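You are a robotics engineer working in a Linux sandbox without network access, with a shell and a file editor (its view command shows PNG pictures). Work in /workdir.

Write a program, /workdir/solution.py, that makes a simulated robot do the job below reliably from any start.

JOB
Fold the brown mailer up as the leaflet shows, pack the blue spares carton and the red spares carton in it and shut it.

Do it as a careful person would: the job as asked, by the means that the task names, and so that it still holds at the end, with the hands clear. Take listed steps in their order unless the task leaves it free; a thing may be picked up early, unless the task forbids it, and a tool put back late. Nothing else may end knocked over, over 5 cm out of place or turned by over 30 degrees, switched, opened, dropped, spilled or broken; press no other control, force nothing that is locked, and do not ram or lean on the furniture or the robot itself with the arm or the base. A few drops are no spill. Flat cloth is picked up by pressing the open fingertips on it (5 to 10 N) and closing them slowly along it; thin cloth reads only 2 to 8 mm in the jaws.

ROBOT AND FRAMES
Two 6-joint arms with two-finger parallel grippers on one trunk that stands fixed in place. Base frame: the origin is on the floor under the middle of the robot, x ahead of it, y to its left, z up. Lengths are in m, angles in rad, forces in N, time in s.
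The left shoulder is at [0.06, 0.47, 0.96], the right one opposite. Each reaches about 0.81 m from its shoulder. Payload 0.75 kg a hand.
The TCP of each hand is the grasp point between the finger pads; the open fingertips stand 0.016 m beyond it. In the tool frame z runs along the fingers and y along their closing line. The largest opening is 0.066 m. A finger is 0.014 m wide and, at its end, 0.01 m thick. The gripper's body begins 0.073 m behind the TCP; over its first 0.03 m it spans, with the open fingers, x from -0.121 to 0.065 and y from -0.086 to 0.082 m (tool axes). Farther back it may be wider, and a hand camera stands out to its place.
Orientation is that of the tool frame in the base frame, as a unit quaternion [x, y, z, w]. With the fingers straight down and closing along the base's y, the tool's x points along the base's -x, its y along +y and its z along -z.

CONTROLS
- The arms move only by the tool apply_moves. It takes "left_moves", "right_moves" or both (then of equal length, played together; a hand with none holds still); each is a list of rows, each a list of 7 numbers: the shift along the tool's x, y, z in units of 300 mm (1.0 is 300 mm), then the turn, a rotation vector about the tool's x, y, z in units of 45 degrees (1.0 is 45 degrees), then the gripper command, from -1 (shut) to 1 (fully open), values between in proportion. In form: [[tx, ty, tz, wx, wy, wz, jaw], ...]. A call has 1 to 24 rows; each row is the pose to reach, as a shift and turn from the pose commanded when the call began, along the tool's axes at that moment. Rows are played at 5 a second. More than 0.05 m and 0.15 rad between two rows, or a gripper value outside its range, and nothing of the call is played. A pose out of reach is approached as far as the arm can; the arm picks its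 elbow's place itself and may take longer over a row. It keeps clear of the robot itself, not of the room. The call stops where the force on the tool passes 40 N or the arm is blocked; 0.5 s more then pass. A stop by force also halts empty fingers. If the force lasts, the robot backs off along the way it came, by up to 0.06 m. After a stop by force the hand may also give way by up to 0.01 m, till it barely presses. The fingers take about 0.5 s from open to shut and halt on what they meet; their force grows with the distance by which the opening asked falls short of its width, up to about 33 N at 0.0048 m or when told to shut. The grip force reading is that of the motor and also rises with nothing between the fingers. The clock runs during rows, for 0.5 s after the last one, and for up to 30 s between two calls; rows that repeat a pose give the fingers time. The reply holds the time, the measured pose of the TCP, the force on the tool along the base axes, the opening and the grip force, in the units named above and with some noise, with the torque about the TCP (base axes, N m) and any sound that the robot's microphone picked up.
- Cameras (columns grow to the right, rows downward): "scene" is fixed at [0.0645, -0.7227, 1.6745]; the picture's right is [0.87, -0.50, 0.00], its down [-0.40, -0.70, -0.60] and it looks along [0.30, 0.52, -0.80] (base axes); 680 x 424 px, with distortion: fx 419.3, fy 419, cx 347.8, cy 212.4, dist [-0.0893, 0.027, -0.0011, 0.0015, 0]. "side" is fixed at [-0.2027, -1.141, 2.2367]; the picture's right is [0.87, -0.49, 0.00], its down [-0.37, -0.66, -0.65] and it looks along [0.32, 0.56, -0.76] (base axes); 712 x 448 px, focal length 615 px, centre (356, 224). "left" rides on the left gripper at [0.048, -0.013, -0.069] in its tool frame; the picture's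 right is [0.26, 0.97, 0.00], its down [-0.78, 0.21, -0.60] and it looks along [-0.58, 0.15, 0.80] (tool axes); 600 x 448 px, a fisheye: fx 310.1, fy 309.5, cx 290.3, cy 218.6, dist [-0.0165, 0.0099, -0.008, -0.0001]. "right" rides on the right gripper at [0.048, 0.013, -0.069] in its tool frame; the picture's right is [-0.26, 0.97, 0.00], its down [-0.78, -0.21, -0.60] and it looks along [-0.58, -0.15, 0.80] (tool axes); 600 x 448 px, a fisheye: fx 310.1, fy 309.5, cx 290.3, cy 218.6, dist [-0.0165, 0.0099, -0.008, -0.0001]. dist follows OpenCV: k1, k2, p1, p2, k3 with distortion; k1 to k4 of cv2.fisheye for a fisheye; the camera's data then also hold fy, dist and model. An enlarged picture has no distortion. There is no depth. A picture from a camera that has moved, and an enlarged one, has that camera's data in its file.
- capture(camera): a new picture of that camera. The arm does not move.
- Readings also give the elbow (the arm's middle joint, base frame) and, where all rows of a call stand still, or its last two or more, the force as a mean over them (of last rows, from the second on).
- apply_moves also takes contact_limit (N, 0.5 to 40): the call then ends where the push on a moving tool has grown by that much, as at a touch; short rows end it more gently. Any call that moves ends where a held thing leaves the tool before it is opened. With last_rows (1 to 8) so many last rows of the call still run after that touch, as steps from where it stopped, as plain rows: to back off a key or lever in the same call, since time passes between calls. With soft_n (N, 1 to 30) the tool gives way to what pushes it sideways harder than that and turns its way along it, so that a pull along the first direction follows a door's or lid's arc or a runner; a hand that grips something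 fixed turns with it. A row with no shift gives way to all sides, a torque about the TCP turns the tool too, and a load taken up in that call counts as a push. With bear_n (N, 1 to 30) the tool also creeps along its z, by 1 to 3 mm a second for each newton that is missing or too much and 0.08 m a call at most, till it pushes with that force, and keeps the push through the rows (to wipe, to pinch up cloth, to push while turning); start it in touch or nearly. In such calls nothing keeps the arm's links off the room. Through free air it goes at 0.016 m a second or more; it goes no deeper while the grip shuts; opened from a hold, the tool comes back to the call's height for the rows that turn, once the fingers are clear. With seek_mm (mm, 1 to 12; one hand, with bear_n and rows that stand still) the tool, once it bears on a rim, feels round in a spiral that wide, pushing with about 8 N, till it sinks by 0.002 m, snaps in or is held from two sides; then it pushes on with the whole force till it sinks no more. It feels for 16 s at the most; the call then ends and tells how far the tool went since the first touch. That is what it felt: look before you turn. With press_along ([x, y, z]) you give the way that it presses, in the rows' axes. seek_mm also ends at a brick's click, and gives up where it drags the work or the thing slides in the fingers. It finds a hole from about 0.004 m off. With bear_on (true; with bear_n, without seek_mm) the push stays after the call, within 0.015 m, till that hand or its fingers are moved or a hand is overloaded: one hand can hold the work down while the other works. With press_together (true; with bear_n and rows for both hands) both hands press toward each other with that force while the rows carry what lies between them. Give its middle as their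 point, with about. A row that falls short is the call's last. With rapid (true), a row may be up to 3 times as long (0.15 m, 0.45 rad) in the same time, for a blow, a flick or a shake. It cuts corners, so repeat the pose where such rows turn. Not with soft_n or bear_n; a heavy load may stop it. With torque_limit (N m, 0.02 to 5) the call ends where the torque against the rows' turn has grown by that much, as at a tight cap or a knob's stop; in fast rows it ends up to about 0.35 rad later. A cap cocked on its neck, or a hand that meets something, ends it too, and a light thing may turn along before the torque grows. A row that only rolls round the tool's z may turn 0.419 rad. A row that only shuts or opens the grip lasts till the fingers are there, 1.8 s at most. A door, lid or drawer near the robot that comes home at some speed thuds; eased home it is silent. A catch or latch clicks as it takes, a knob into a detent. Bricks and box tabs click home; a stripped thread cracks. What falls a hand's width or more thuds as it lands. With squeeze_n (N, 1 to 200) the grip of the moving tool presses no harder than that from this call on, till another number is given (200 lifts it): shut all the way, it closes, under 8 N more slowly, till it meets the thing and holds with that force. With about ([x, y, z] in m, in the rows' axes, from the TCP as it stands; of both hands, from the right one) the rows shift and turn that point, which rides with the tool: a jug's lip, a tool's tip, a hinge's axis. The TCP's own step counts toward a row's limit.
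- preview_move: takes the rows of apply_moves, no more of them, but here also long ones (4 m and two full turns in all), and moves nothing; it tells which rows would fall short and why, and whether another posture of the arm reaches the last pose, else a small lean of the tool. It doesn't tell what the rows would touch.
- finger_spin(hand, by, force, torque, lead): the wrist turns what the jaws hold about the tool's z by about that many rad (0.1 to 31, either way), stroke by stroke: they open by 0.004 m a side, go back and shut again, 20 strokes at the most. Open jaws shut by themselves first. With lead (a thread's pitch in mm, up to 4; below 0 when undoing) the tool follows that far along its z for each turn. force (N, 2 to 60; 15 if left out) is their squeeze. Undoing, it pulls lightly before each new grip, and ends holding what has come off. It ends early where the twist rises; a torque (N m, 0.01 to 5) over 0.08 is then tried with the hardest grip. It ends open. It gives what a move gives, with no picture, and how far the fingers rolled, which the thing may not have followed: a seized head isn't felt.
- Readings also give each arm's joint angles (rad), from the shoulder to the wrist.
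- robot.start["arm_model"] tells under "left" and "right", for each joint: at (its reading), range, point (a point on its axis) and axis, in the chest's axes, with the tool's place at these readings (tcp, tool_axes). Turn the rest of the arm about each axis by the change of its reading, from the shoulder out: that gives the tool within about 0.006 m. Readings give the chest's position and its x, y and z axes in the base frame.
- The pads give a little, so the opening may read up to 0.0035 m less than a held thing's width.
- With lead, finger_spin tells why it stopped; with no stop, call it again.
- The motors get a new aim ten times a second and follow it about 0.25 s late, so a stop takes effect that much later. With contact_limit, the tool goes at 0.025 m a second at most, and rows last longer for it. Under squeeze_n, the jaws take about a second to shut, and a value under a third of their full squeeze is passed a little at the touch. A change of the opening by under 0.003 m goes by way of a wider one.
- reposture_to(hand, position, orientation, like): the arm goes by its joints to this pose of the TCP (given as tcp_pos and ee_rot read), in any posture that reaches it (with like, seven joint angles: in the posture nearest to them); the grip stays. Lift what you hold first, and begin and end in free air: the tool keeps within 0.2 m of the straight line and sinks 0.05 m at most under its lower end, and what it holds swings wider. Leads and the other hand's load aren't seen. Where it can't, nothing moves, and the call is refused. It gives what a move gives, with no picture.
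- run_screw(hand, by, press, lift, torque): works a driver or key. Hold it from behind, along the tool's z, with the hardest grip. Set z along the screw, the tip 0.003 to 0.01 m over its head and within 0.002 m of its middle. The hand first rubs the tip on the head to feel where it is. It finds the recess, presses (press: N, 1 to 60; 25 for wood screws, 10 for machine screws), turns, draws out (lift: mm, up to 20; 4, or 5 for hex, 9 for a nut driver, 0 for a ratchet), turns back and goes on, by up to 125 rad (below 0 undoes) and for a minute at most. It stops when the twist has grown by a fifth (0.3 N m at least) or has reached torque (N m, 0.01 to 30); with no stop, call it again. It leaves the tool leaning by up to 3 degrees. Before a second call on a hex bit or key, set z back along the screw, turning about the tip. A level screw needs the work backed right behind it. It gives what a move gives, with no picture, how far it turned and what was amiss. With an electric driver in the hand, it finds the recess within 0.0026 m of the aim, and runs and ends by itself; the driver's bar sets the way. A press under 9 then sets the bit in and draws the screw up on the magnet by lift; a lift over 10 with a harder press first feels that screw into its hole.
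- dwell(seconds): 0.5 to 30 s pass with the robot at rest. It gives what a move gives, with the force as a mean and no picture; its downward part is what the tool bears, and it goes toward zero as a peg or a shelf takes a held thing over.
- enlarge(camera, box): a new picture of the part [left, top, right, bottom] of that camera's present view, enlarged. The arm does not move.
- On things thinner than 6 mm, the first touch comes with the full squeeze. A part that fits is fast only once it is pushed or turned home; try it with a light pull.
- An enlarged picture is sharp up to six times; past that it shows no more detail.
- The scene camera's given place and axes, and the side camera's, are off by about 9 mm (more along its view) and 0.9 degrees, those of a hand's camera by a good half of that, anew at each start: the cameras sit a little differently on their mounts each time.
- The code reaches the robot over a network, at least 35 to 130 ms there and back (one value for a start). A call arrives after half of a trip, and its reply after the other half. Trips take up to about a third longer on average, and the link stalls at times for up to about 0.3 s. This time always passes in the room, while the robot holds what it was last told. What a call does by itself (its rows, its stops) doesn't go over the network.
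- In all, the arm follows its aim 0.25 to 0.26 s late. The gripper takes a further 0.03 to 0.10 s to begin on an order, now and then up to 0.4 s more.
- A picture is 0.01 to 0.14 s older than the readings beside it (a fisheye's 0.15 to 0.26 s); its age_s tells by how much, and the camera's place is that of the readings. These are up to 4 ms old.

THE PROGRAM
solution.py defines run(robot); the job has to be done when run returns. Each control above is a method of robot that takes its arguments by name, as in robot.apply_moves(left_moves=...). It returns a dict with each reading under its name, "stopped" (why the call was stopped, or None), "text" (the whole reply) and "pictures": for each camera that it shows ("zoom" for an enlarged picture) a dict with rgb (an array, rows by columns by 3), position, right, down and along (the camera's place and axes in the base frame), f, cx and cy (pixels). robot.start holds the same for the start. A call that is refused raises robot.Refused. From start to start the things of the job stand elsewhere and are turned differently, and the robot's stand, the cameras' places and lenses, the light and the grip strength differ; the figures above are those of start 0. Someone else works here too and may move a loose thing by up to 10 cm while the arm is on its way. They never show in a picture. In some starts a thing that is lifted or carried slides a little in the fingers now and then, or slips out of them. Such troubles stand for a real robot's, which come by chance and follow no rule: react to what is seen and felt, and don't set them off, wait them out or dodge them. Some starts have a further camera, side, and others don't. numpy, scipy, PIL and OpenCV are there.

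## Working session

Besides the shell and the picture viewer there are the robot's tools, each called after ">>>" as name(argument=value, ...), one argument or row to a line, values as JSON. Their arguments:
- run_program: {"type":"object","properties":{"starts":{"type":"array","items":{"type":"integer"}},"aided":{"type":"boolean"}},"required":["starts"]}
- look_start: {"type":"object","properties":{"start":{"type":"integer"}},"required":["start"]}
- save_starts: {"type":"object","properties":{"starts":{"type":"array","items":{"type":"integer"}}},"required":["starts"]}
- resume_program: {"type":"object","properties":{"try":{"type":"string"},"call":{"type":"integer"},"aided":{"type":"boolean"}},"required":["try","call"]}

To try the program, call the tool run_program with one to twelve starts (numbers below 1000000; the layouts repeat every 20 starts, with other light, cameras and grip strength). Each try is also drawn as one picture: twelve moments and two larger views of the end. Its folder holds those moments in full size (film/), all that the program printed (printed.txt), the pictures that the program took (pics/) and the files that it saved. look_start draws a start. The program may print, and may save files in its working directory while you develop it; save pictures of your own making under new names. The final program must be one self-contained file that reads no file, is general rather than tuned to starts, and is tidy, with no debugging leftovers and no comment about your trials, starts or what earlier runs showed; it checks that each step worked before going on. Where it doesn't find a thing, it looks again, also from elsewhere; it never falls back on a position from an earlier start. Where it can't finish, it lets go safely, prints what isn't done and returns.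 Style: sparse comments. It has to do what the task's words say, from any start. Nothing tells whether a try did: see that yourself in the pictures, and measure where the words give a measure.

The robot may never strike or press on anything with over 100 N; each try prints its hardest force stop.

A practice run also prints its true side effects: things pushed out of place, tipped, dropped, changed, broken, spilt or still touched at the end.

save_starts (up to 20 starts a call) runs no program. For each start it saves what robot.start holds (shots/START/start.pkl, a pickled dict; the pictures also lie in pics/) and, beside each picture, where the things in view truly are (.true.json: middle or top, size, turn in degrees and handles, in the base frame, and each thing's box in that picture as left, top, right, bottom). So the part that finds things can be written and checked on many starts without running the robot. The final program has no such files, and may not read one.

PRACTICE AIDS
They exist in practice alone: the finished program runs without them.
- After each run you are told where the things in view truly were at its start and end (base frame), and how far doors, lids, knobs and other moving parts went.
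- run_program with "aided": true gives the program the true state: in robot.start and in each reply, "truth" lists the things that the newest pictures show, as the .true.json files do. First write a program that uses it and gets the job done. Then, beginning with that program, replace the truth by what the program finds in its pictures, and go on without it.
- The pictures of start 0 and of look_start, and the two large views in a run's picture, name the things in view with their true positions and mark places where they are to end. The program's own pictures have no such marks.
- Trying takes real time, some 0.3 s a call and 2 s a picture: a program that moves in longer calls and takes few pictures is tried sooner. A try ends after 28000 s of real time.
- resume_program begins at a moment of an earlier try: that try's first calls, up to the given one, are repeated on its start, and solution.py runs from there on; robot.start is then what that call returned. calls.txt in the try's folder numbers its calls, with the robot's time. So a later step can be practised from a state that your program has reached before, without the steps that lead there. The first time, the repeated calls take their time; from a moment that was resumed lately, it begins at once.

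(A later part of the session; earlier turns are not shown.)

```bash
cd /workdir; cat src/c_model.py src/d_sight.py
```

```text
# ---------------------------------------------------------------- the mailer's shape

CARD = 0.003
CARTONS = {'blue': np.array([56, 40, 17]), 'red': np.array([50, 36, 17])}
WHITE_BAND = [(0, 0), (1, 0), (1, 0.38), (0, 0.38)]
BLACK_TEXT = [(0.15, 0.11), (0.85, 0.11), (0.85, 0.26), (0.15, 0.26)]
LETTERING = [(0.11, 0.55), (0.89, 0.55), (0.89, 0.75), (0.11, 0.75)]


def mirrored(half):
    return half + [(u, -v) for u, v in half[::-1] if v]


def cut_panels():
    """Each panel's name, parent, direction from its crease, the crease's place, and outline."""
    ear = [(55, 90), (106.5, 90), (106, 111.5), (91, 137.5), (59.5, 137.5), (55, 133)]
    notch = [(-98.5, 0), (-99.9, 5.2), (-103.7, 9.1), (-109, 10.5)]
    tuck = [(209.4, 78.2), (240, 78.2), (248, 76.7), (255, 72.2), (259.5, 65.7), (261, 57.8)]
    panels = [
        ('base', None, None, 0, mirrored([(-51.5, 93.3), (51.5, 93.3)])),
        ('front', 'base', (-1, 0), 51.5, mirrored(notch + [(-109, 90.5), (-51.5, 90.5)])),
        ('back', 'base', (1, 0), 51.5, mirrored([(51.5, 90.5), (109.6, 90.5)])),
        ('lid', 'back', (1, 0), 109.6, mirrored([(109.6, 83), (209.4, 83)])),
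        ('tuck', 'lid', (1, 0), 209.4, mirrored(tuck))]
    for side in SIDES:
        for name, parent, crease, outline in [
                ('front ear', 'front', 90, [(-u, v) for u, v in ear]),
                ('back ear', 'back', 90, ear),
                ('outer', 'base', 93.3, [(-53, 93.3), (53, 93.3), (53, 151.1), (-53, 151.1)]),
                ('top', ('outer', side), 151.1, [(-48.5, 151.1), (48.5, 151.1), (48.2, 158), (-48.2, 158)]),
                ('inner', ('top', side), 158, [(-48.2, 158), (48.2, 158), (45.5, 214), (9.5, 214), (7.5, 217.6),
                                               (-7.5, 217.6), (-9.5, 214), (-45.5, 214)]),
                ('wing', 'lid', 82, [(113, 82), (202.8, 82), (186, 131.5), (155, 131.5), (137, 120.5),
                                     (123.5, 108), (116, 96.6)])]:
            panels.append(((name, side), parent, (0, side), crease, [(u, v * side) for u, v in outline]))
    return panels


class Pattern:
    """The flat pattern as a map of panels, with points along every panel's edges and inside it."""

    def __init__(self):
        self.panels = cut_panels()
        self.names = [panel[0] for panel in self.panels]
        self.map = np.full((1200, 1200), -1, np.int16)
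        for k, panel in enumerate(self.panels):
            cv2.fillPoly(self.map, [np.round(np.array(panel[4]) * 2 + 600).astype(np.int32)], k)
        points, normals, owners = [], [], []
        for k, panel in enumerate(self.panels):
            corners = np.array(panel[4], float)
            sense = np.sign(cv2.contourArea(corners.astype(np.float32), True))
            for a, b in zip(corners, np.roll(corners, -1, 0)):
                length = np.linalg.norm(b - a)
                for s in np.linspace(2, length - 2, int(length / 4) + 1) if length > 7 else []:
                    points.append([*(a + (b - a) * s / length) / 1000, 0])
                    normals.append(np.array([b[1] - a[1], a[0] - b[0], 0]) * sense / length)
                    owners.append(k)
        self.points, self.normals, self.owners = np.array(points), np.array(normals), np.array(owners)
        self.cut = self.panel_at(self.points + self.normals * 0.0012) < 0

    def panel_at(self, points):
        index = np.clip(np.round(points[..., :2] * 2000 + 600), 0, 1199).astype(int)
        return self.map[index[..., 1], index[..., 0]]

    def fold(self, base, angles):
        """The poses of all panels, for the base's pose on the table and the creases' angles."""
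        poses = {None: base @ pose(p=(0, 0, CARD / 2))}
        for name, parent, way, crease, _ in self.panels:
            poses[name] = poses[parent]
            if angles.get(name):
                R = turn(np.array([way[1], -way[0], 0]) * np.radians(angles[name]))
                pivot = np.array([*way, 0]) * crease / 1000
                poses[name] = poses[parent] @ pose(R, pivot - R @ pivot)
        return np.array([poses[name] for name in self.names])

    def skin(self, poses, spacing=0.008):
        """Points all over the folded card."""
        flat = np.mgrid[-0.108:0.262:spacing, -0.216:0.217:spacing, 0:1].reshape(3, -1).T
        owners = self.panel_at(flat)
        T = poses[owners[owners >= 0]]
        return np.einsum('nij,nj->ni', T[:, :3, :3], flat[owners >= 0]) + T[:, :3, 3]

    def first_hit(self, poses, eye, points):
        """For rays from the eye through the points: the panel met first, and at what share of the way."""
        R, t = poses[:, :3, :3], poses[:, :3, 3]
        origin = np.einsum('kji,kj->ki', R, eye - t)
        rays = (points - eye) @ R
        share = -origin[:, None, 2] / np.where(np.abs(rays[..., 2]) < 1e-9, 1e-9, rays[..., 2])
        own = self.panel_at(origin[:, None] + rays * share[..., None]) == np.arange(len(poses))[:, None]
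        share = np.where(own & (share > 0), share, np.inf)
        return np.where(np.isfinite(share.min(0)), share.argmin(0), -1), share.min(0)

    def edge_places(self, poses, index, faces):
        T = poses[self.owners[index]]
        return np.einsum('nij,nj->ni', T[:, :3, :3], self.points[index] + faces[:, None] * [0, 0, CARD / 2]) + T[:, :3, 3]

    def family(self, name):
        """The numbers of a panel and of all that hang on it."""
        names = [name]
        for panel in self.panels:
            if panel[1] in names:
                names.append(panel[0])
        return [self.names.index(name) for name in names]

    def visible_edges(self, poses, eye, focal, panels=None):
        """The edge points that show: index, face, whether card lies behind, place, way out, way along."""
        index = np.flatnonzero(np.isin(self.owners, range(len(poses)) if panels is None else panels))
        R = poses[self.owners[index], :3, :3]
        out, up = np.einsum('nij,nj->ni', R, self.normals[index]), R[:, :, 2]
        ray = eye - self.edge_places(poses, index, np.zeros(len(index)))
        distance = np.linalg.norm(ray, axis=1)
        facing, cut = (ray * up).sum(1) / distance, self.cut[index]
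        band = cut * (ray * out).sum(1) / distance * CARD * focal / distance
        lying = np.abs(up[:, 2]) > 0.8
        far = (band > 0) & ~lying
        P = self.edge_places(poses, index, np.sign(facing) * np.where(far, -1, 1))
        inside = self.first_hit(poses, eye, P - out * 0.002)[1]
        behind, outside = self.first_hit(poses, eye, P + out * 0.004)
        free = (np.minimum(inside, outside) > 1 - 0.006 / distance) & (np.abs(facing) > 0.15 * lying)
        on_card = (behind >= 0) & ~(lying & (band > 1.2))
        use = free & ((behind < 0) | np.where(on_card, cut & (outside > 1 + 0.008 / distance), True))
        faces = np.sign(facing) * np.where(far & (on_card | (out[:, 2] > 0.6)), -1, 1)
        P = self.edge_places(poses, index, faces)
        return index[use], faces[use], on_card[use], P[use], unit(out + up * (faces * ~lying * (band <= 0) - np.sign(facing) * far)[:, None])[use], np.cross(up, out)[use]


PATTERN = Pattern()


# ---------------------------------------------------------------- pictures

class Sight:
    """A picture with its camera's pose and the colour measures used on it."""

    def __init__(self, picture):
        self.lens = picture
        self.focal = picture['f']
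        axes = Rotation.from_matrix(np.column_stack([picture[k] for k in ('right', 'down', 'along')])).as_matrix()
        self.pose = self.given = pose(axes, picture['position'])
        rgb = cv2.GaussianBlur(picture['rgb'].astype(np.float32), (0, 0), 0.7)
        low, high = rgb.min(2), rgb.max(2)
        pale = (high - low < 0.22 * high) & (high > 70) & (high < 250)
        if pale.sum() > 500:
            white = np.median(rgb[pale & (low >= np.median(low[pale]))], 0)
            rgb *= white.mean() / white
        self.rgb = rgb
        self.light = rgb.mean(2)
        self.brown = rgb[..., 0] - rgb[..., 2]
        self.shade = -np.log(self.light + 10)
        self.card, self.bare = self.kinds()
        dark = ((self.light < 0.36 * np.percentile(self.light, 90)) & (self.brown < 18)).astype(np.uint8)
        self.blocked = cv2.dilate(cv2.morphologyEx(dark, cv2.MORPH_OPEN, np.ones((9, 9))), np.ones((9, 9)))

    def pixels(self, points, camera=None):
        q = carry(inverse(self.pose if camera is None else camera), points)
        lens = self.lens
        depth = np.maximum(q[..., 2], 1e-6)
        x, y = q[..., 0] / depth, q[..., 1] / depth
        if lens.get('model') == 'fisheye':
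            r = np.hypot(q[..., 0], q[..., 1]) + 1e-12
            t = np.minimum(np.arctan2(r, q[..., 2]), 1.4)
            bent = t * np.polyval([*lens['dist'][::-1], 1], t * t)
            x, y = q[..., 0] * bent / r, q[..., 1] * bent / r
        elif lens.get('dist') is not None:
            k1, k2, p1, p2, k3 = lens['dist']
            r2 = np.minimum(x * x + y * y, 2.0)
            gain = np.polyval([k3, k2, k1, 1], r2)
            x, y = x * gain + 2 * p1 * x * y + p2 * (r2 + 2 * x * x), y * gain + p1 * (r2 + 2 * y * y) + 2 * p2 * x * y
        return np.stack([lens['f'] * x + lens['cx'], lens.get('fy', lens['f']) * y + lens['cy']], -1)

    @staticmethod
    def at(image, pixels, beyond=np.nan):
        return map_coordinates(image, [pixels[..., 1], pixels[..., 0]], order=1, cval=beyond, output=np.float32)

    def kinds(self):
        """Masks of what looks like card and what looks like the bare table."""
        red, green, blue = np.moveaxis(self.rgb, 2, 0)
        tint = self.brown / (self.light + 10)
        card = (tint > 0.2) & (tint < 0.85) & (red - green < 0.62 * self.brown) & (red > green)
        table = (self.rgb.max(2) - self.rgb.min(2) < 0.14 * self.light) & (self.light > 0.45 * np.percentile(self.light, 90))
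        return card.astype(np.float32), table.astype(np.float32)

    def hue(self, colour):
        """How surely each pixel has a carton's colour."""
        red, green, blue = np.moveaxis(self.rgb, 2, 0)
        if colour == 'blue':
            return np.clip(((blue - red) / (blue + 15) - 0.12) / 0.22, 0, 1) * (blue - green > 0.15 * (blue - red))
        return np.clip(((red - green) / (red + 15) - 0.14) / 0.22, 0, 1) * (green - blue < 0.25 * (red - green))

    def edges(self, poses, reach, camera=None, panels=None):
        """Seeks the card's edges within `reach` pixels of where they should be."""
        camera = self.pose if camera is None else camera
        seen = PATTERN.visible_edges(poses, camera[:3, 3], self.focal, panels)
        keep = self.at(self.blocked, self.pixels(seen[3], camera), 1) < 0.01
        index, faces, on_card, P, out, along = (a[keep] for a in seen)
        spot = self.pixels(P, camera)
        along = unit(self.pixels(P + along * 0.0005, camera) - spot + 1e-9)
        normal = along[:, ::-1] * [-1, 1]
        normal *= np.sign((normal * (self.pixels(P + out * 0.0005, camera) - spot)).sum(1))[:, None]
        steps = np.arange(-reach - 1.5, reach + 1.6, 0.5)
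        line = spot[:, None] + normal[:, None] * steps[:, None]
        profile = np.zeros(line.shape[:2])
        for image, chosen, wide in ((self.brown, ~on_card, 1), (self.shade, on_card, 2)):
            profile[chosen] = np.mean([self.at(image, line[chosen] + along[chosen, None] * k) for k in (-wide, 0, wide)], 0)
        on_card = on_card[:, None]
        fall = (profile[:, :-6] - profile[:, 6:]) / np.where(on_card, 1.3, np.abs(profile[:, :-6]) + 25)
        slope = profile[:, 1:-5] - profile[:, 5:-1]
        clear = self.at(self.blocked, line[:, 3:-3], 1) < 0.01
        slope, fall = np.nan_to_num(slope) * clear, np.nan_to_num(fall) * clear
        best = np.clip((slope * (1 - 0.4 * (steps[3:-3] / reach) ** 2)).argmax(1), 1, slope.shape[1] - 2)
        n = np.arange(len(best))
        a, b, c = slope[n, best - 1], slope[n, best], slope[n, best + 1]
        shift = steps[best + 3] + 0.5 * np.clip(0.5 * (a - c) / np.minimum(a - 2 * b + c, -1e-6), -1, 1)
        return dict(index=index, faces=faces, found=spot + normal * shift[:, None], normal=normal, shift=shift,
                    clear=fall[n, best] > np.where(on_card[:, 0], 0.12, 0.22), bare=self.at(self.bare, spot - 6 * normal, 0))

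    def misfit(self, edges, poses, camera=None):
        spots = self.pixels(PATTERN.edge_places(poses, edges['index'], edges['faces']), camera)
        return ((spots - edges['found']) * edges['normal']).sum(1)[edges['clear']]


def refine(sights, build, spread, reaches, panels=None):
    """Fits parameters, each 0 +- its spread, to the card's edges; build gives the panels' and cameras' poses."""
    x, spread = np.zeros(len(spread)), np.asarray(spread, float)
    for reach in reaches:
        poses, cameras = build(x * spread)
        edges = [s.edges(poses, reach, c, panels) for s, c in zip(sights, cameras)]

        def misfit(y):
            poses, cameras = build(y * spread)
            return np.concatenate([s.misfit(e, poses, c) for s, e, c in zip(sights, edges, cameras)])

        r = misfit(x)
        J = np.column_stack([(misfit(x + d * 0.01) - r) * 100 for d in np.eye(len(x))])
        step = np.zeros(len(x))
        for scale in np.geomspace(reach / 2, max(0.6, reach / 8), 5):
            weight = 0.5 / (1 + ((r + J @ step) / scale) ** 2) / max(1.0, reach / 6)
            information = J.T @ (J * weight[:, None]) + np.eye(len(x))
            step = -np.linalg.solve(information, J.T @ (weight * r) + x)
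        x = x + step
    return x * spread, information / np.outer(spread, spread)


def agreement(sight, poses, camera=None, panels=None):
    """How many of the edge points that should show lie on an edge, and how many should show."""
    edges = sight.edges(poses, 3, camera, panels)
    return int((edges['clear'] & (np.abs(edges['shift']) < 1.8)).sum()), len(edges['index'])


def evidence(sights, poses, panels=None):
    """Grows with the edges found where these poses put them, and falls with those that are missing."""
    found = [sight.edges(poses, 3, None, panels) for sight in sights]
    return sum((e['clear'] * (1 - (e['shift'] / 4.5) ** 2) - 0.4 - e['bare']).sum() for e in found)


def seek_blank(sight, table, yaws):
    """The flat blank's rough (x, y, yaw) as this picture alone has it."""
    cell = 0.004
    xs, ys = np.arange(-0.15, 1.05, cell), np.arange(-0.7, 0.8, cell)
    grid = np.stack([*np.meshgrid(xs, ys), np.full((len(ys), len(xs)), table)], -1)
    card, bare = (sight.at(mask, sight.pixels(grid), 0) for mask in (sight.card, sight.bare))
    span = np.arange(-75, 76) * cell
    patch = np.stack([*np.meshgrid(span, span), np.zeros((151, 151))], -1)
    best = (-np.inf, None)
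    for yaw in yaws:
        inside = (PATTERN.panel_at(patch @ turn([0, 0, yaw])) >= 0).astype(np.float32)
        ring = cv2.dilate(inside, np.ones((11, 11))) - inside
        score = (cv2.matchTemplate(card, 0.5 * inside - 0.3 * ring, cv2.TM_CCORR)
                 + cv2.matchTemplate(bare, ring - inside, cv2.TM_CCORR))
        _, top, _, (i, j) = cv2.minMaxLoc(score)
        if top > best[0]:
            best = (top, np.array([xs[i + 75], ys[j + 75], yaw]))
    return best[1]


def camera_over_blank(sight, place, table):
    """The camera's pose in the flat blank's frame and how sure that is, or None."""
    base = flat_pose(*place, table)
    poses = PATTERN.fold(base, {})
    six, information = refine([sight], lambda six: (poses, [sight.pose @ nudge(six)]),
                              [0.02] * 3 + [0.08] * 3, (24, 20, 16, 12, 8, 5, 3, 3))
    camera = sight.pose @ nudge(six)
    good, count = agreement(sight, poses, camera)
    if good < 110 or good < 0.55 * count:
        return None
    return inverse(base) @ camera, information


def carton_points(colour, place, floor, count=5):
    """A grid of points on a carton's top, and then on its bottom."""
    across = np.linspace(-0.5, 0.5, count)
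    shares = np.array([(u, v, z) for z in (1, 0) for v in across for u in across])
    return carry(flat_pose(*place, floor), shares * CARTONS[colour] / 1000)


def fit_carton(sight, colour, floor, middle, mailer):
    """Fits the carton's coloured faces near a place; gives how well they match, and its (x, y, yaw)."""
    eye, top = sight.pose[:3, 3], floor + CARTONS[colour][2] / 1000
    span = np.arange(-70, 71) / 1000
    patch = np.stack([*np.meshgrid(middle[0] + span, middle[1] + span), np.full((141, 141), top)], -1)
    pixels = sight.pixels(patch)
    seen = sight.at(sight.hue(colour), pixels, 0)
    hidden = PATTERN.first_hit(mailer, eye, patch.reshape(-1, 3))[1].reshape(141, 141) < 1
    known = (seen > 0.5) | ((sight.at(sight.blocked, pixels, 1) < 0.01) & ~hidden)

    light = sight.at(sight.light, pixels, 0)
    printed = np.abs(light / (cv2.GaussianBlur(light, (0, 0), 2.5) + 1) - 1) * known * (seen < 0.3)

    def drawn(place, text=False):
        corners = carton_points(colour, place, floor, 2) - eye
        spots = ((eye + corners * (top - eye[2]) / corners[:, 2:])[:, :2] - middle) * 1000 + 70
        face = lambda shares: spots[0] + np.array(shares) @ (spots[1:3] - spots[0])
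        image = np.zeros((141, 141), np.uint8)
        for polygon, value in [(face(BLACK_TEXT), 255)] if text else [(spots, 255), (face(WHITE_BAND), 0), (face(LETTERING), 100)]:
            cv2.fillConvexPoly(image, cv2.convexHull(np.round(polygon * 16).astype(np.int32)), value, cv2.LINE_AA, 4)
        return image.astype(np.float32) / 255

    def match(place):
        whole = drawn(place)
        shown = whole * known
        return np.minimum(shown, seen).sum() / max(np.maximum(shown, seen).sum(), 0.6 * whole.sum(), 1)

    centre = lambda image: np.array([image.sum(0) @ span, image.sum(1) @ span]) / (image.sum() + 1e-6)
    found = []
    for yaws in np.radians(np.arange(0, 360, 12)).reshape(6, -1):
        place = max((np.r_[middle + centre(seen) - centre(drawn([*middle, yaw])), yaw] for yaw in yaws), key=match)
        best = match(place)
        for size in (4, 4, 2, 2, 1, 1, 0.5):
            for step in np.vstack([np.eye(3), -np.eye(3)]) * [0.001, 0.001, 0.03] * size:
                share = match(place + step)
                if share > best:
                    best, place = share, place + step
        found.append((best + min(np.average(printed, weights=drawn(place, True) + 1e-9), 0.12), best, *place))
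    return max(found)[1], np.array(max(found)[2:])


def seek_carton(sight, colour, floor, mailer):
    """The best fit of a carton anywhere on the table."""
    xs, ys = np.arange(0.18, 0.82, 0.004), np.arange(-0.36, 0.42, 0.004)
    grid = np.stack([*np.meshgrid(xs, ys), np.full((len(ys), len(xs)), floor + 0.012)], -1)
    seen = sight.at(sight.hue(colour), sight.pixels(grid), 0)
    blob = cv2.GaussianBlur(seen, (0, 0), 4) - 1.5 * cv2.GaussianBlur(seen, (0, 0), 11)
    found = [(0.0, None)]
    for _ in range(3):
        _, most, _, (i, j) = cv2.minMaxLoc(blob)
        if most > 0.1:
            found.append(fit_carton(sight, colour, floor, grid[j, i, :2], mailer))
            cv2.circle(blob, (i, j), 12, 0, -1)
    return max(found, key=lambda fit: fit[0])


class Shape:
    """The mailer's place on the table and its creases' angles."""

    def __init__(self, place, table, angles, locked=()):
        self.place, self.table, self.angles, self.locked = np.array(place, float), table, dict(angles), locked

    def poses(self, shift=(0, 0, 0), angles=()):
        return PATTERN.fold(flat_pose(*(self.place + shift), self.table), {**self.angles, **dict(angles)})

    def settle(self, sights, spreads, reaches, panels=None):
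        """Fits the place, and the creases named in spreads."""
        def bent(x):
            return {name: self.angles[name] + more for name, more in zip(spreads, x[3:])}

        x, _ = refine(sights, lambda x: (self.poses(x[:3], bent(x)), [None] * len(sights)),
                      [0.01, 0.01, 0.08, *spreads.values()], reaches, panels)
        self.place, self.angles = self.place + x[:3], {**self.angles, **bent(x)}

    def scan(self, sights, name, low, high):
        """Tries a crease at all angles in a range."""
        family = PATTERN.family(name)
        reach = np.ptp(PATTERN.points[np.isin(PATTERN.owners, family)] @ [*PATTERN.panels[family[0]][2], 0])
        tried = np.arange(low, high, max(0.17 / reach, 1.3))
        scores = [evidence(sights, self.poses(angles={name: angle}), family) for angle in tried]
        self.angles[name] = float(tried[np.argmax(scores - 2 * ((tried - tried.mean()) / (high - low)) ** 2)])

    def rough_places(self, sights):
        """The places nearby where the mailer, folded as it is, would cover the most card."""
        skin = PATTERN.skin(PATTERN.fold(np.eye(4), self.angles), 0.016)
        shifts = np.mgrid[-0.12:0.121:0.008, -0.12:0.121:0.008, 0:1].reshape(3, -1).T
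        found = []
        for yaw in self.place[2] + np.radians(np.arange(-36, 37, 4)):
            points = carry(flat_pose(*self.place[:2], yaw, self.table), skin) + shifts[:, None]
            score = sum(s.at(s.card - 2 * s.bare, s.pixels(points), 0).sum(1) for s in sights)
            found.append((score.max(), *(self.place[:2] + shifts[score.argmax(), :2]), yaw))
        return [np.array(place[1:]) for place in sorted(found, reverse=True)[:3]]

    def fit(self, sights, unsure):
        """Fits all that is bent; unsure gives ranges for creases that may have gone far. Gives the share of edges found."""
        loose = {k for name in unsure for k in PATTERN.family(name)}
        firm = sorted(set(range(len(PATTERN.names))) - loose)
        self.settle(sights, {}, (20, 12, 6), firm)
        for name, span in unsure.items():
            self.scan(sights, name, *span)
        self.settle(sights, {name: 5 for name in self.angles if name not in self.locked}, (12, 8, 5, 3))
        good, count = np.sum([agreement(sight, self.poses()) for sight in sights], 0)
        return good / max(count, 120)

    def follow(self, sights, unsure):
        """The shape that fits these pictures, and how well; sought farther off if the mailer has been moved."""
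        shapes = [Shape(self.place, self.table, self.angles, self.locked)]
        shares = [shapes[0].fit(sights, unsure)]
        if shares[0] < 0.6:
            shapes += [Shape(place, self.table, self.angles, self.locked) for place in self.rough_places(sights)]
            shares += [shape.fit(sights, unsure) for shape in shapes[1:]]
        return shapes[np.argmax(shares)], max(shares)
```

```bash
cd /workdir; cat dev/h.py dev/f.py dev/all.py dev/mk.sh dev/s.sh dev/ll.sh; ls runs/064_start112 | head -50; ls runs/064_start108 | wc -l
```

```text
# ---- dev harness
import pickle, time as _time
LOG=open('log.txt','a')
def log(*a):
    f=lambda x: np.round(x,1).tolist() if isinstance(x,np.ndarray) else (round(float(x),2) if isinstance(x,(float,np.floating)) else x)
    print(*[f(x) for x in a],file=LOG,flush=True)
SHORT={'front wall':'F','back wall':'B','lid':'Lid','tuck flap':'T','lid tuck':'T','left':'l','right':'r','front ear':'FE','back ear':'BE','outer wall':'O','wall top':'Tp','inner wall':'I','lid wing':'W'}
def short(n):
    n=n.replace('brown mailer ','')
    for k in sorted(SHORT,key=len,reverse=True): n=n.replace(k,SHORT[k])
    return n.replace(' ','')
class Spy:
    def __init__(s,robot): s.r=robot; s.start=robot.start; s.Refused=robot.Refused; s.n=0; s.truth={}; s.pics=[]; s.t=0; s.tt=-1; s.moved=True
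    def __getattr__(s,name):
        def call(**kw):
            s.n+=1; r=getattr(s.r,name)(**kw); s.t=r.get('time',s.t)
            if r.get('truth'):
                if s.t!=s.tt and name in('capture','enlarge') and s.moved: s.truth={}; s.moved=False
                if name in('capture','enlarge'): s.truth.update({short(t['name']):t for t in r['truth']})
                else: s.truth={short(t['name']):t for t in r['truth']}; s.moved=True
            if name in('apply_moves','reposture_to'):
                extra=[l for l in r['text'].split('\n') if not l.startswith(('stops so far','time','left_','right_','chest','left joints','right joints'))]
                if extra: log('   TEXT',s.n,' | '.join(extra)[:300])
            return r
        return call
def tstr(job):
    T=job.robot.truth; m=T.get('brownmailer')
    out=' '.join('%s=%d'%(k,round(t['now'])) for k,t in sorted(T.items()) if 'now' in t and abs(t['now'])>1.5)
    if m and job.place is not None:
        out+='  | box err %.0f %.0f %.1f tilt %s'%(*((np.array(m['centre'][:2])-job.place[:2])*1000),np.degrees(wrap(np.radians(m['yaw']+90)-job.place[2])),m['tilt'])
    return out
def watch(job,name,at=None,size=0.5,cam='scene'):
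    at=getattr(job,'focus',(30,0,50)) if at is None else at; size=getattr(job,'size',size)
    S=job.cams[cam]; P=carry(job.base,np.array(at)/1000); uv=S.pixels(P); w=size*S.focal/np.linalg.norm(P-S.pose[:3,3])/2
    Hh,W=S.light.shape
    p=job.robot.enlarge(camera=cam,box=[int(b) for b in (max(0,uv[0]-w),max(0,uv[1]-w*.62),min(W,uv[0]+w),min(Hh,uv[1]+w*.62))])['pictures']['zoom']
    cv2.imwrite(name+'.png',p['rgb'][:,:,::-1]); job.lastpic=name
def hand(job,side,name):
    S=job.see(side); cv2.imwrite(name+'.png',S.lens['rgb'][:,:,::-1]); pickle.dump((S.lens,S.pose,job.robot.truth,job.place,job.table),open(name+'.pkl','wb')); log('##',name,job.robot.n,tstr(job)); return S
def st(job,side,tag=''):
    a=job.arm[side]; B=job.base[:3,:3]
    log('  ',tag,a.name[0],'tip',job.where(side),'err',B.T@(a.tip-a.aim)[:3,3]*1000,'F',B.T@a.force,'w',a.width*1000,'q',np.degrees(a.joints).round().astype(int).tolist())
def sa(job,side,tag=''):
    a=job.arm[side]; B=job.base[:3,:3]
    log('  ',job.__dict__.pop('lastpic',''),tag,a.name[0],job.where(side),'e',B.T@(a.tip-a.aim)[:3,3]*1000,'w',a.width*1000,'g',job.reply.get(a.name+'_finger_force'),tstr(job))
def snap(job):
    m=job.robot.truth.get('brownmailer')
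    if m: job.place=np.array([*m['centre'][:2],np.radians(m['yaw']+90)])
def save(job,name):
    d={k:v for k,v in job.__dict__.items() if k not in('robot','arm','cams','sights')}; d['way_out']={s:[tuple(p) for p in w] for s,w in job.way_out.items()}
    pickle.dump((d,{s:a.__dict__ for s,a in job.arm.items()},{k:c.lens for k,c in job.cams.items()},job.robot.n),open('ck_'+name+'.pkl','wb')); log('CHECKPOINT',name,'call',job.robot.n,'t',job.robot.t)
def begin(robot,cls):
    job=cls(Spy(robot)); job.cams={k:Sight(p) for k,p in robot.start['pictures'].items()}; return job
def load(robot,cls,run,name):
    import glob
    d,arms,cams,n=pickle.load(open(glob.glob('/workdir/runs/%s*/ck_%s.pkl'%(run,name))[0],'rb'))
    job=cls.__new__(cls); job.__dict__.update(d); job.robot=Spy(robot); job.robot.n=n; job.arm={}
    for s,a in arms.items(): job.arm[s]=Arm.__new__(Arm); job.arm[s].push=np.zeros(3); job.arm[s].astray=False; job.arm[s].__dict__.update(a)
    job.way_out={s:[Waypoint(*p) for p in w] for s,w in d.get('way_out',{1:[],-1:[]}).items()}
    job.cams={k:Sight(p) for k,p in cams.items()}; return job
KEYS={'F':'front','B':'back','Lid':'lid','T':'tuck'}
for _s,_c in((LEFT,'l'),(RIGHT,'r')):
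    for _k,_n in dict(FE='front ear',BE='back ear',O='outer',Tp='top',I='inner',W='wing').items(): KEYS[_c+_k]=(_n,_s)
def tang(job):
    for k,t in job.robot.truth.items():
        if k in KEYS: job.angles[KEYS[k]]=t['now']
def loc(job,name,*sides):
    S=[]
    for s in sides:
        S.append(job.see(s)); tang(job); cv2.imwrite(name+NAME[s][0]+'.png',S[-1].lens['rgb'][:,:,::-1])
    pickle.dump(([(x.lens,x.pose) for x in S],dict(job.angles),job.place,job.table,job.robot.truth),open(name+'.pkl','wb'))
    free=[n for n in ('back',) if job.angles.get(n,0)>5 and 'B' not in job.robot.truth]; best=None
    for b in ((0,-12,12) if free else (0,)):
        A=lambda x:{**job.angles,**{n:job.angles[n]+b+a for n,a in zip(free,x[3:])}}
        build=lambda x:(PATTERN.fold(flat_pose(*(job.place+x[:3]),job.table),A(x)),[None]*len(S))
        d,_=refine(S,build,[.01,.01,.08]+[8]*len(free),(20,12,8,5,3)); g=[agreement(x,build(d)[0]) for x in S]
        if best is None or sum(a for a,_ in g)>best[0]: best=(sum(a for a,_ in g),d,A(d),g)
    _,d,job.angles,g=best; d=d[:3]; job.place=job.place+d
    log('##',name,job.robot.n,'moved',d*[1000,1000,57.3],g,'back',job.angles.get('back',0.),tstr(job))
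DRY=False
def look(j,name,*sides):
    loc(j,name,*sides)
def chain(B,L,T,r=209.5):
    p=np.array([51.5,1.5]); a=0
    for ang,ln in ((B,58.1),(L,99.8),(T,51.6)):
        a+=ang; d=min(ln,r); p=p+d*np.array([cosd(a),sind(a)]); r-=d
        if r<=0: break
    return p,a
def touch(j,P,n,R,force=0,step=30,jaw=None):
    n=np.array(n,float); k=R.T@n
    tip=np.array(P)+1.5*n+R@np.array([7*np.tanh(k[0]*6),9*np.tanh(k[1]*6),0])
    return j.at(*tip,R,jaw,step,-force*n)
def run_way(j,side,way,n=4,tag=''):
    for k in range(0,len(way),n):
        j.move({side:way[k:k+n]}); sa(j,side,tag)
def sweep(*a): pass
INV={v:k for k,v in KEYS.items()}
TRUE={}
def cstr(j):
    o=''
    for c in CARTONS:
        t=j.robot.truth.get(c+'sparescarton')
        if t: o+=' %s[%.0f %.0f %.0f %.0f t%s]'%(c[0],*np.array(t['centre'])*1000,t['yaw'],t.get('tilt'))
    return o
class Dev(Job):
    k=0; fakes={}
    def trace(j,side,tag,pic=False):
        if DRY: return
        if pic:
            j.k+=1; mine=tag in('slid','grasp','carry')
            watch(j,'w%03d'%j.k,at=j.where(side) if mine else None,size=.3 if mine else .45)
        sa(j,side,tag+(cstr(j) if pic and mine else ''))
    def observe(j,*sides,unsure={}):
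        if DRY:
            j.sights=[]
            for n,(a,b) in unsure.items(): j.angles[n]=j.fake(n)
            return True
        j.k+=1; watch(j,'w%03d'%j.k,size=.5); before=(dict(j.angles),j.place); t=_time.process_time()
        ok=super().observe(*sides,unsure=unsure); name='o%03d'%j.k; T=j.robot.truth
        for s,x in zip(sides,j.sights): cv2.imwrite(name+NAME[s][0]+'.png',x.lens['rgb'][:,:,::-1])
        pickle.dump(([(x.lens,x.pose) for x in j.sights],before[0],before[1],j.table,T,unsure,set(j.locked)),open(name+'.pkl','wb'))
        m=T.get('brownmailer'); err=' err %.0f %.0f %.0f'%(*((np.array(m['centre'][:2])-j.place[:2])*1000),np.degrees(wrap(np.radians(m['yaw']+90)-j.place[2])))+(' TILT%s'%m['tilt'] if m['tilt'] else '') if m else ''
        show=[n for n in KEYS.values() if n not in j.locked or abs(T.get(INV[n],{'now':j.angles[n]})['now']-j.angles[n])>5]
        log('##',name,j.robot.n,'OK' if ok else 'BAD','%.2f'%j.share,'at',(j.place*[1000,1000,57.3]).round().astype(int).tolist(),'moved',(apart(before[1],j.place)*[1000,1000,57.3]).round().astype(int).tolist(),err,' '.join('%s=%d%s'%(INV[n],round(a),'(%d)'%T[INV[n]]['now'] if INV[n] in T and abs(T[INV[n]]['now']-a)>3.5 else '') for n,a in sorted([(n,j.angles.get(n,0)) for n in show],key=lambda x:INV[x[0]]) if abs(a)>2.5 or abs(T.get(INV[n],{'now':0})['now'])>3.5))
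        return ok
    def note_carton(j,colour,sights):
        if DRY:
            if colour not in j.packed: j.cartons.setdefault(colour,TRUE[colour])
            return True
        ok=super().note_carton(colour,sights); t=j.robot.truth.get(colour+'sparescarton'); j.k+=1
        if len(sights)==1: cv2.imwrite('c%03d.png'%j.k,sights[0].lens['rgb'][:,:,::-1])
        pickle.dump(([(x.lens,x.pose) for x in sights],colour,j.place,j.table,dict(j.angles),t),open('c%03d.pkl'%j.k,'wb'))
        log('   c%03d'%j.k,colour,ok,*((('in' if colour in j.packed else ''),({**j.cartons,**j.packed}[colour]*[1000,1000,57.3]).round(),)if ok else()),'true',t and (np.array(t['centre'])*1000,t['yaw'],t.get('tilt')))
        return ok
    def go(j,first=None,last=None):
        names=[s.__name__ for s in j.steps()]
        for s in j.steps()[names.index(first) if first else 0:names.index(last)+1 if last else None]:
            if s.__name__ not in(first,'get_ready'): save(j,s.__name__)
            log('==',s.__name__)
            try: s()
            except Failed as e:
                log('FAILED',str(e),'t',j.robot.t); print('FAILED',s.__name__,e); return False
        log('DONE t',j.robot.t,'calls',j.robot.n); return True
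for _n in('drag','shift','slide_to','stow','find_carton','lift_lid','lift_front','fold_front','fold_back','fold_ear','right_wall','lift_side','roll_side','pinch_side','fold_wing','tuck_in','shut_lid'):
    def _w(n):
        f=getattr(Job,n)
        def g(j,*a): log(' >',n,*[(x*1000 if x.ndim==1 else 'f%d/l%d'%(np.degrees(np.arctan2(-x[1,0],-x[0,0])),np.degrees(np.arcsin(-x[2,0])))) if isinstance(x,np.ndarray) else x for x in a]); return f(j,*a)
        return g
    setattr(Dev,_n,_w(_n))
def dev(robot,run,name):
    j=load(robot,Dev,run,name); j.sights=[]
    for k,v in dict(locked=set(),cartons={},packed={},hold=None).items(): j.__dict__.setdefault(k,v)
    return j

_above=Arm.above
def _ab(a,tip,h):
    log('   detour',a.name,tip[:3,3]*1000); return _above(a,tip,h)
Arm.above=_ab
def run(robot):
    j=begin(robot,Dev); j.go()
#!/bin/bash
cd /workdir; cat src/[a-y]_*.py dev/h.py dev/f.py dev/$1.py > solution.py; python3 -c "import ast;ast.parse(open('solution.py').read())"; date
#!/bin/bash
for d in $(ls -d /workdir/runs/$1*); do echo "$(basename $d): $(grep -E '^ >|^==|^FAILED|^DONE|stopped|BAD|TILT[0-9][0-9]' $d/log.txt | grep -v 'held thing left' | sed -E 's/^ > ([a-z_]+).*/\1/; s/^== (.*)/[\1]/; s/.*TEXT ([0-9]+) (stopped[^(]*\([a-z ]*\): [a-z ]{0,30}).*/<\1 \2>/; s/^## (o[0-9]+).*BAD.*/BAD:\1/; s/^## (o[0-9]+).*(TILT[0-9]+).*/\2/' | uniq -c | awk '{c=$1; $1=""; printf "%s%s", $0, (c>1? "*" c : "")}')"; done
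#!/bin/bash
# usage: ll.sh run [width] [from-regex]
d=$(ls -d /workdir/runs/$1* | head -1); echo $d; if [ -n "$3" ]; then sed -n "/$3/,\$p" $d/log.txt; else cat $d/log.txt; fi | grep -v CHECKPOINT | cut -c1-${2:-200}; tail -4 $d/printed.txt
calls.txt
log.txt
o001l.png
o001r.png
o007l.png
o007r.png
o011l.png
o011r.png
o012.pkl
o012l.png
o014.pkl
o014l.png
o015l.png
o015r.png
o019l.png
o019r.png
o020.pkl
o020r.png
o022.pkl
o022r.png
o024.pkl
o024r.png
o025.pkl
o025l.png
o027.pkl
o027l.png
o028l.png
o028r.png
o032l.png
o032r.png
o036l.png
o036r.png
o040l.png
o040r.png
o041.pkl
o041l.png
o044.pkl
o044l.png
o047.pkl
o047l.png
o048.pkl
o048r.png
o051.pkl
o051r.png
o054.pkl
o054r.png
o056.pkl
o056r.png
o058.pkl
o058r.png
172
```

```bash
cd /workdir; dev/s.sh 064; echo; dev/ll.sh 064_start112 220 '== lock_left' | tail -22; echo; dev/ll.sh 064_start108 190 '== pack'
```

```text
064_start101:  [get_ready] [start_back] drag*2 lift_lid*2 [raise_front] drag lift_front*2 fold_front [raise_back] fold_back [turn_in_ears] drag*2 fold_ear*4 [square_ends] right_wall*2 [lock_right] drag lift_side roll_side pinch_side [lock_left] shift lift_side roll_side pinch_side [pack] shift stow slide_to stow [turn_in_wing] shift fold_wing*3 [shut] fold_wing tuck_in shut_lid DONE t 1053.2 calls 461
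064_start102:  [get_ready] slide_to [start_back] drag lift_lid*2 [raise_front] drag lift_front fold_front [raise_back] fold_back [turn_in_ears] drag <130 stopped in row 4 (left hand): the force on the tool passed i> drag*2 fold_ear*4 [square_ends] right_wall*2 [lock_right] drag*2 lift_side*2 roll_side pinch_side [lock_left] lift_side roll_side pinch_side [pack] shift stow*2 [turn_in_wing] shift fold_wing [shut] fold_wing tuck_in shut_lid DONE t 984.0 calls 450
064_start103:  [get_ready] slide_to [start_back] drag*2 lift_lid*2 [raise_front] drag lift_front fold_front [raise_back] fold_back [turn_in_ears] drag*2 fold_ear*4 [square_ends] right_wall*2 [lock_right] drag lift_side roll_side pinch_side [lock_left] lift_side*2 roll_side pinch_side [pack] shift stow slide_to stow [turn_in_wing] shift fold_wing [shut] fold_wing tuck_in shut_lid DONE t 924.0 calls 434
064_start104:  [get_ready] slide_to [start_back] drag*2 lift_lid*2 [raise_front] drag lift_front*2 fold_front [raise_back] fold_back [turn_in_ears] drag*3 fold_ear*4 [square_ends] right_wall*2 [lock_right] drag lift_side roll_side pinch_side [lock_left] lift_side roll_side pinch_side [pack] shift stow slide_to stow [turn_in_wing] shift fold_wing [shut] fold_wing tuck_in shut_lid DONE t 982.5 calls 449
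064_start106:  [get_ready] slide_to [start_back] drag*5 lift_lid*2 [raise_front] drag lift_front fold_front [raise_back] fold_back [turn_in_ears] drag*2 fold_ear*4 [square_ends] right_wall*2 [lock_right] drag lift_side roll_side pinch_side [lock_left] lift_side roll_side pinch_side [pack] shift stow*2 [turn_in_wing] shift fold_wing [shut] fold_wing tuck_in shut_lid DONE t 1019.1 calls 466
064_start108:  [get_ready] [start_back] drag*2 slide_to drag lift_lid*2 [raise_front] drag lift_front fold_front [raise_back] fold_back [turn_in_ears] drag*2 fold_ear*4 [square_ends] right_wall*2 [lock_right] drag lift_side roll_side pinch_side [lock_left] lift_side roll_side pinch_side [pack] shift slide_to*2 stow FAILED a carton is out of reach t 794.7
064_start111:  [get_ready] slide_to [start_back] drag*4 lift_lid*2 [raise_front] drag lift_front*2 fold_front [raise_back] fold_back [turn_in_ears] drag*2 fold_ear*4 [square_ends] right_wall*2 [lock_right] drag lift_side*2 roll_side pinch_side [lock_left] lift_side*2 roll_side pinch_side [pack] shift stow slide_to stow [turn_in_wing] shift fold_wing [shut] fold_wing tuck_in shut_lid DONE t 1078.1 calls 478
064_start112:  [get_ready] [start_back] drag*2 lift_lid [raise_front] drag lift_front fold_front [raise_back] fold_back [turn_in_ears] drag*3 fold_ear*4 [square_ends] right_wall*2 [lock_right] drag lift_side roll_side pinch_side [lock_left] lift_side roll_side pinch_side FAILED the left wall did not lock t 623.9
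064_start114:  [get_ready] slide_to [start_back] drag*5 lift_lid [raise_front] drag lift_front fold_front [raise_back] fold_back [turn_in_ears] drag*2 fold_ear*4 [square_ends] right_wall*2 [lock_right] drag lift_side roll_side pinch_side [lock_left] lift_side roll_side pinch_side [pack] shift stow slide_to stow [turn_in_wing] shift fold_wing [shut] fold_wing tuck_in shut_lid DONE t 982.8 calls 458
064_start117:  [get_ready] [start_back] drag <30 stopped in row 20 (left hand): the force on the tool passed i> drag*2 slide_to drag*2 lift_lid*2 [raise_front] drag lift_front fold_front [raise_back] fold_back [turn_in_ears] drag <173 stopped in row 5 (left hand): the force on the tool passed i> drag*2 fold_ear*4 [square_ends] right_wall*2 [lock_right] drag*2 lift_side*2 roll_side pinch_side [lock_left] lift_side roll_side pinch_side [pack] shift slide_to stow slide_to stow [turn_in_wing] shift fold_wing [shut] fold_wing tuck_in shut_lid DONE t 1117.0 calls 516

/workdir/runs/064_start112
== lock_left
## o073 258 OK 0.83 at [376, 63, 361] moved [0, 0, 0]  err -1 1 0 B=82 F=88 lBE=93 lFE=97
 > lift_side 1
   w073 touch l [-23.4, 222.5, 0.4] e [-1.4, -0.5, -0.0] w 0.4 g 25.6 B=84 F=87 lFE=97 rBE=89 rFE=89 rI=97 rO=90 rTp=82  | box err -1 1 0.3 tilt 0
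   w074 stroke l [-23.1, 164.1, 102.3] e [-1.1, -1.0, 1.1] w 0.4 g 25.9 B=84 F=87 lFE=97 lI=13 lO=46 lTp=14 rBE=89 rFE=89 rI=97 rO=90 rTp=82  | box err -1 1 0.3 tilt 0
## o075 266 OK 0.80 at [376, 63, 361] moved [0, 0, 0]  err -1 1 0 B=82 F=88 lBE=93 lFE=97 lO=19
 > roll_side 1
   w076 outer up l [-11.6, 108.7, 84.5] e [-2.1, 2.5, -2.6] w 41.8 g 0.0 B=84 F=87 lFE=97 lI=11 lO=91 lTp=14 rBE=89 rFE=89 rI=97 rO=90 rTp=82  | box err -1 1 0.3 tilt 0
   w077 over l [-9.5, 76.1, 57.8] e [-1.4, 2.2, -2.7] w 41.9 g 0.0 B=84 F=87 lBE=95 lFE=100 lI=9 lO=91 lTp=80 rBE=89 rFE=89 rI=97 rO=90 rTp=82  | box err -1 1 0.3 tilt 0
 > pinch_side 1
   TEXT 275 stopped in row 17 (left hand): the held thing left the tool; the commanded pose is now the measured one
   w078 astride l [-15.0, 85.8, 21.9] e [-1.0, 0.8, -0.1] w 20.0 g 1.4 B=84 F=87 lBE=89 lFE=89 lI=86 lO=89 lTp=81 rI=97 rTp=82  | box err -5 2 -0.7 tilt 0
   w079 pinch l [-14.5, 89.8, 10.9] e [-0.5, 0.0, -2.1] w 10.9 g 2.0 B=84 F=87 lBE=90 lFE=90 lI=108 lO=90 lTp=70 rI=97 rTp=82  | box err -6 2 0.3 tilt 0
   w080 pinch l [-18.1, 95.7, 5.1] e [-4.1, 5.7, -7.9] w 10.2 g 3.7 B=84 F=87 lBE=90 lFE=90 lI=101 lO=90 lTp=79 rI=97 rTp=82  | box err -6 7 0.3 tilt 0
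   w081 pinch l [-16.4, 93.3, 7.3] e [-2.4, 3.3, -5.7] w 9.7 g 4.6 B=84 F=87 lBE=90 lFE=90 lI=98 lO=90 lTp=83 rI=97 rTp=82  | box err -7 5 0.3 tilt 0
   w082 pinch l [-16.0, 93.8, 7.3] e [-2.0, 3.8, -5.7] w 9.6 g 7.7 B=84 F=87 lBE=90 lFE=90 lI=96 lO=90 lTp=85 rI=97 rTp=82  | box err -8 5 0.3 tilt 0
FAILED the left wall did not lock t 623.9
FAILED lock_left the left wall did not lock

/workdir/runs/064_start108
== pack
   c086 blue True  [582.0, 2.0, 153.0] true (array([583.,   3., 748.]), 152.0, 0)
   c087 red True  [639.0, -72.0, 78.0] true (array([640., -74., 748.]), 78.0, 0)
 > shift [350.0, 70.0, 785.4]
## o088 322 OK 0.65 at [353, 69, 404] moved [3, -1, -1]  err 4 -2 1 B=86
 > slide_to blue -1 f72/l50 [448.0, -104.0]
   c089 blue True  [582.0, 14.0, 153.0] true (array([583.,   3., 748.]), 152.0, 0)
   c090 blue True  [582.0, 13.0, 153.0] true (array([583.,   3., 748.]), 152.0, 0)
   w091 slid b[582 3 748 152 t0] r[640 -74 748 78 t0] r [-52.6, -187.7, 15.7] e [-4.6, 0.6, -7.7] w 0.3 g 25.4 F=89 rBE=90 rFE=89 rI=97 rO=90 rTp=82  | box err 4 -2 1.1 tilt 0
   c092 blue True  [589.0, 12.0, 151.0] true (array([582.,   3., 748.]), 152.0, 0)
## o093 337 OK 0.61 at [353, 69, 404] moved [0, 0, 0]  err 4 -2 1 B=86
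 > slide_to red -1 f34/l39 [448.0, -104.0]
   c094 red True  [641.0, -70.0, 78.0] true (array([640., -74., 748.]), 78.0, 0)
   w095 slid b[582 3 748 152 t0] r[537 -88 748 78 t0] r [-50.9, -190.4, 14.6] e [-4.6, 0.7, -7.9] w 0.0 g 25.7 F=89 rFE=89 rI=97 rO=90 rTp=82  | box err 4 -2 1.1 tilt 0
   c096 red True  [540.0, -86.0, 78.0] true (array([537., -88., 748.]), 78.0, 0)
## o097 350 OK 0.68 at [353, 69, 404] moved [0, 0, 0]  err 4 -2 1 B=86
 > stow red 1.36 32
   c098 red True  [532.0, -85.0, 78.0] true (array([537., -88., 748.]), 78.0, 0)
   w099 grasp b[582 3 748 152 t0] r[537 -88 749 78 t0] r [24.1, -234.1, 5.4] e [1.1, -0.1, 0.4] w 34.3 g 33.2 rBE=90 rFE=89 rI=97 rO=90 rTp=82  | box err 4 -2 1.0 tilt 0
   w100 carry b[582 3 748 152 t0] r[331 85 756 44 t0] r [-5.3, 30.6, 9.1] e [0.0, -1.4, -0.9] w 34.3 g 32.5 B=84 F=89 Lid=2 lBE=89 lFE=89 lI=97 lO=90 lTp=82 rFE=89 rI=97 rO=90 rTp=82  | box 
   c101 red True in [-9.0, 31.0, -360.0] true (array([331.,  85., 751.]), 44.0, 0)
## o102 370 OK 0.67 at [353, 69, 404] moved [0, 0, 0]  err 4 -2 1 B=86
FAILED a carton is out of reach t 794.7
FAILED pack a carton is out of reach
```

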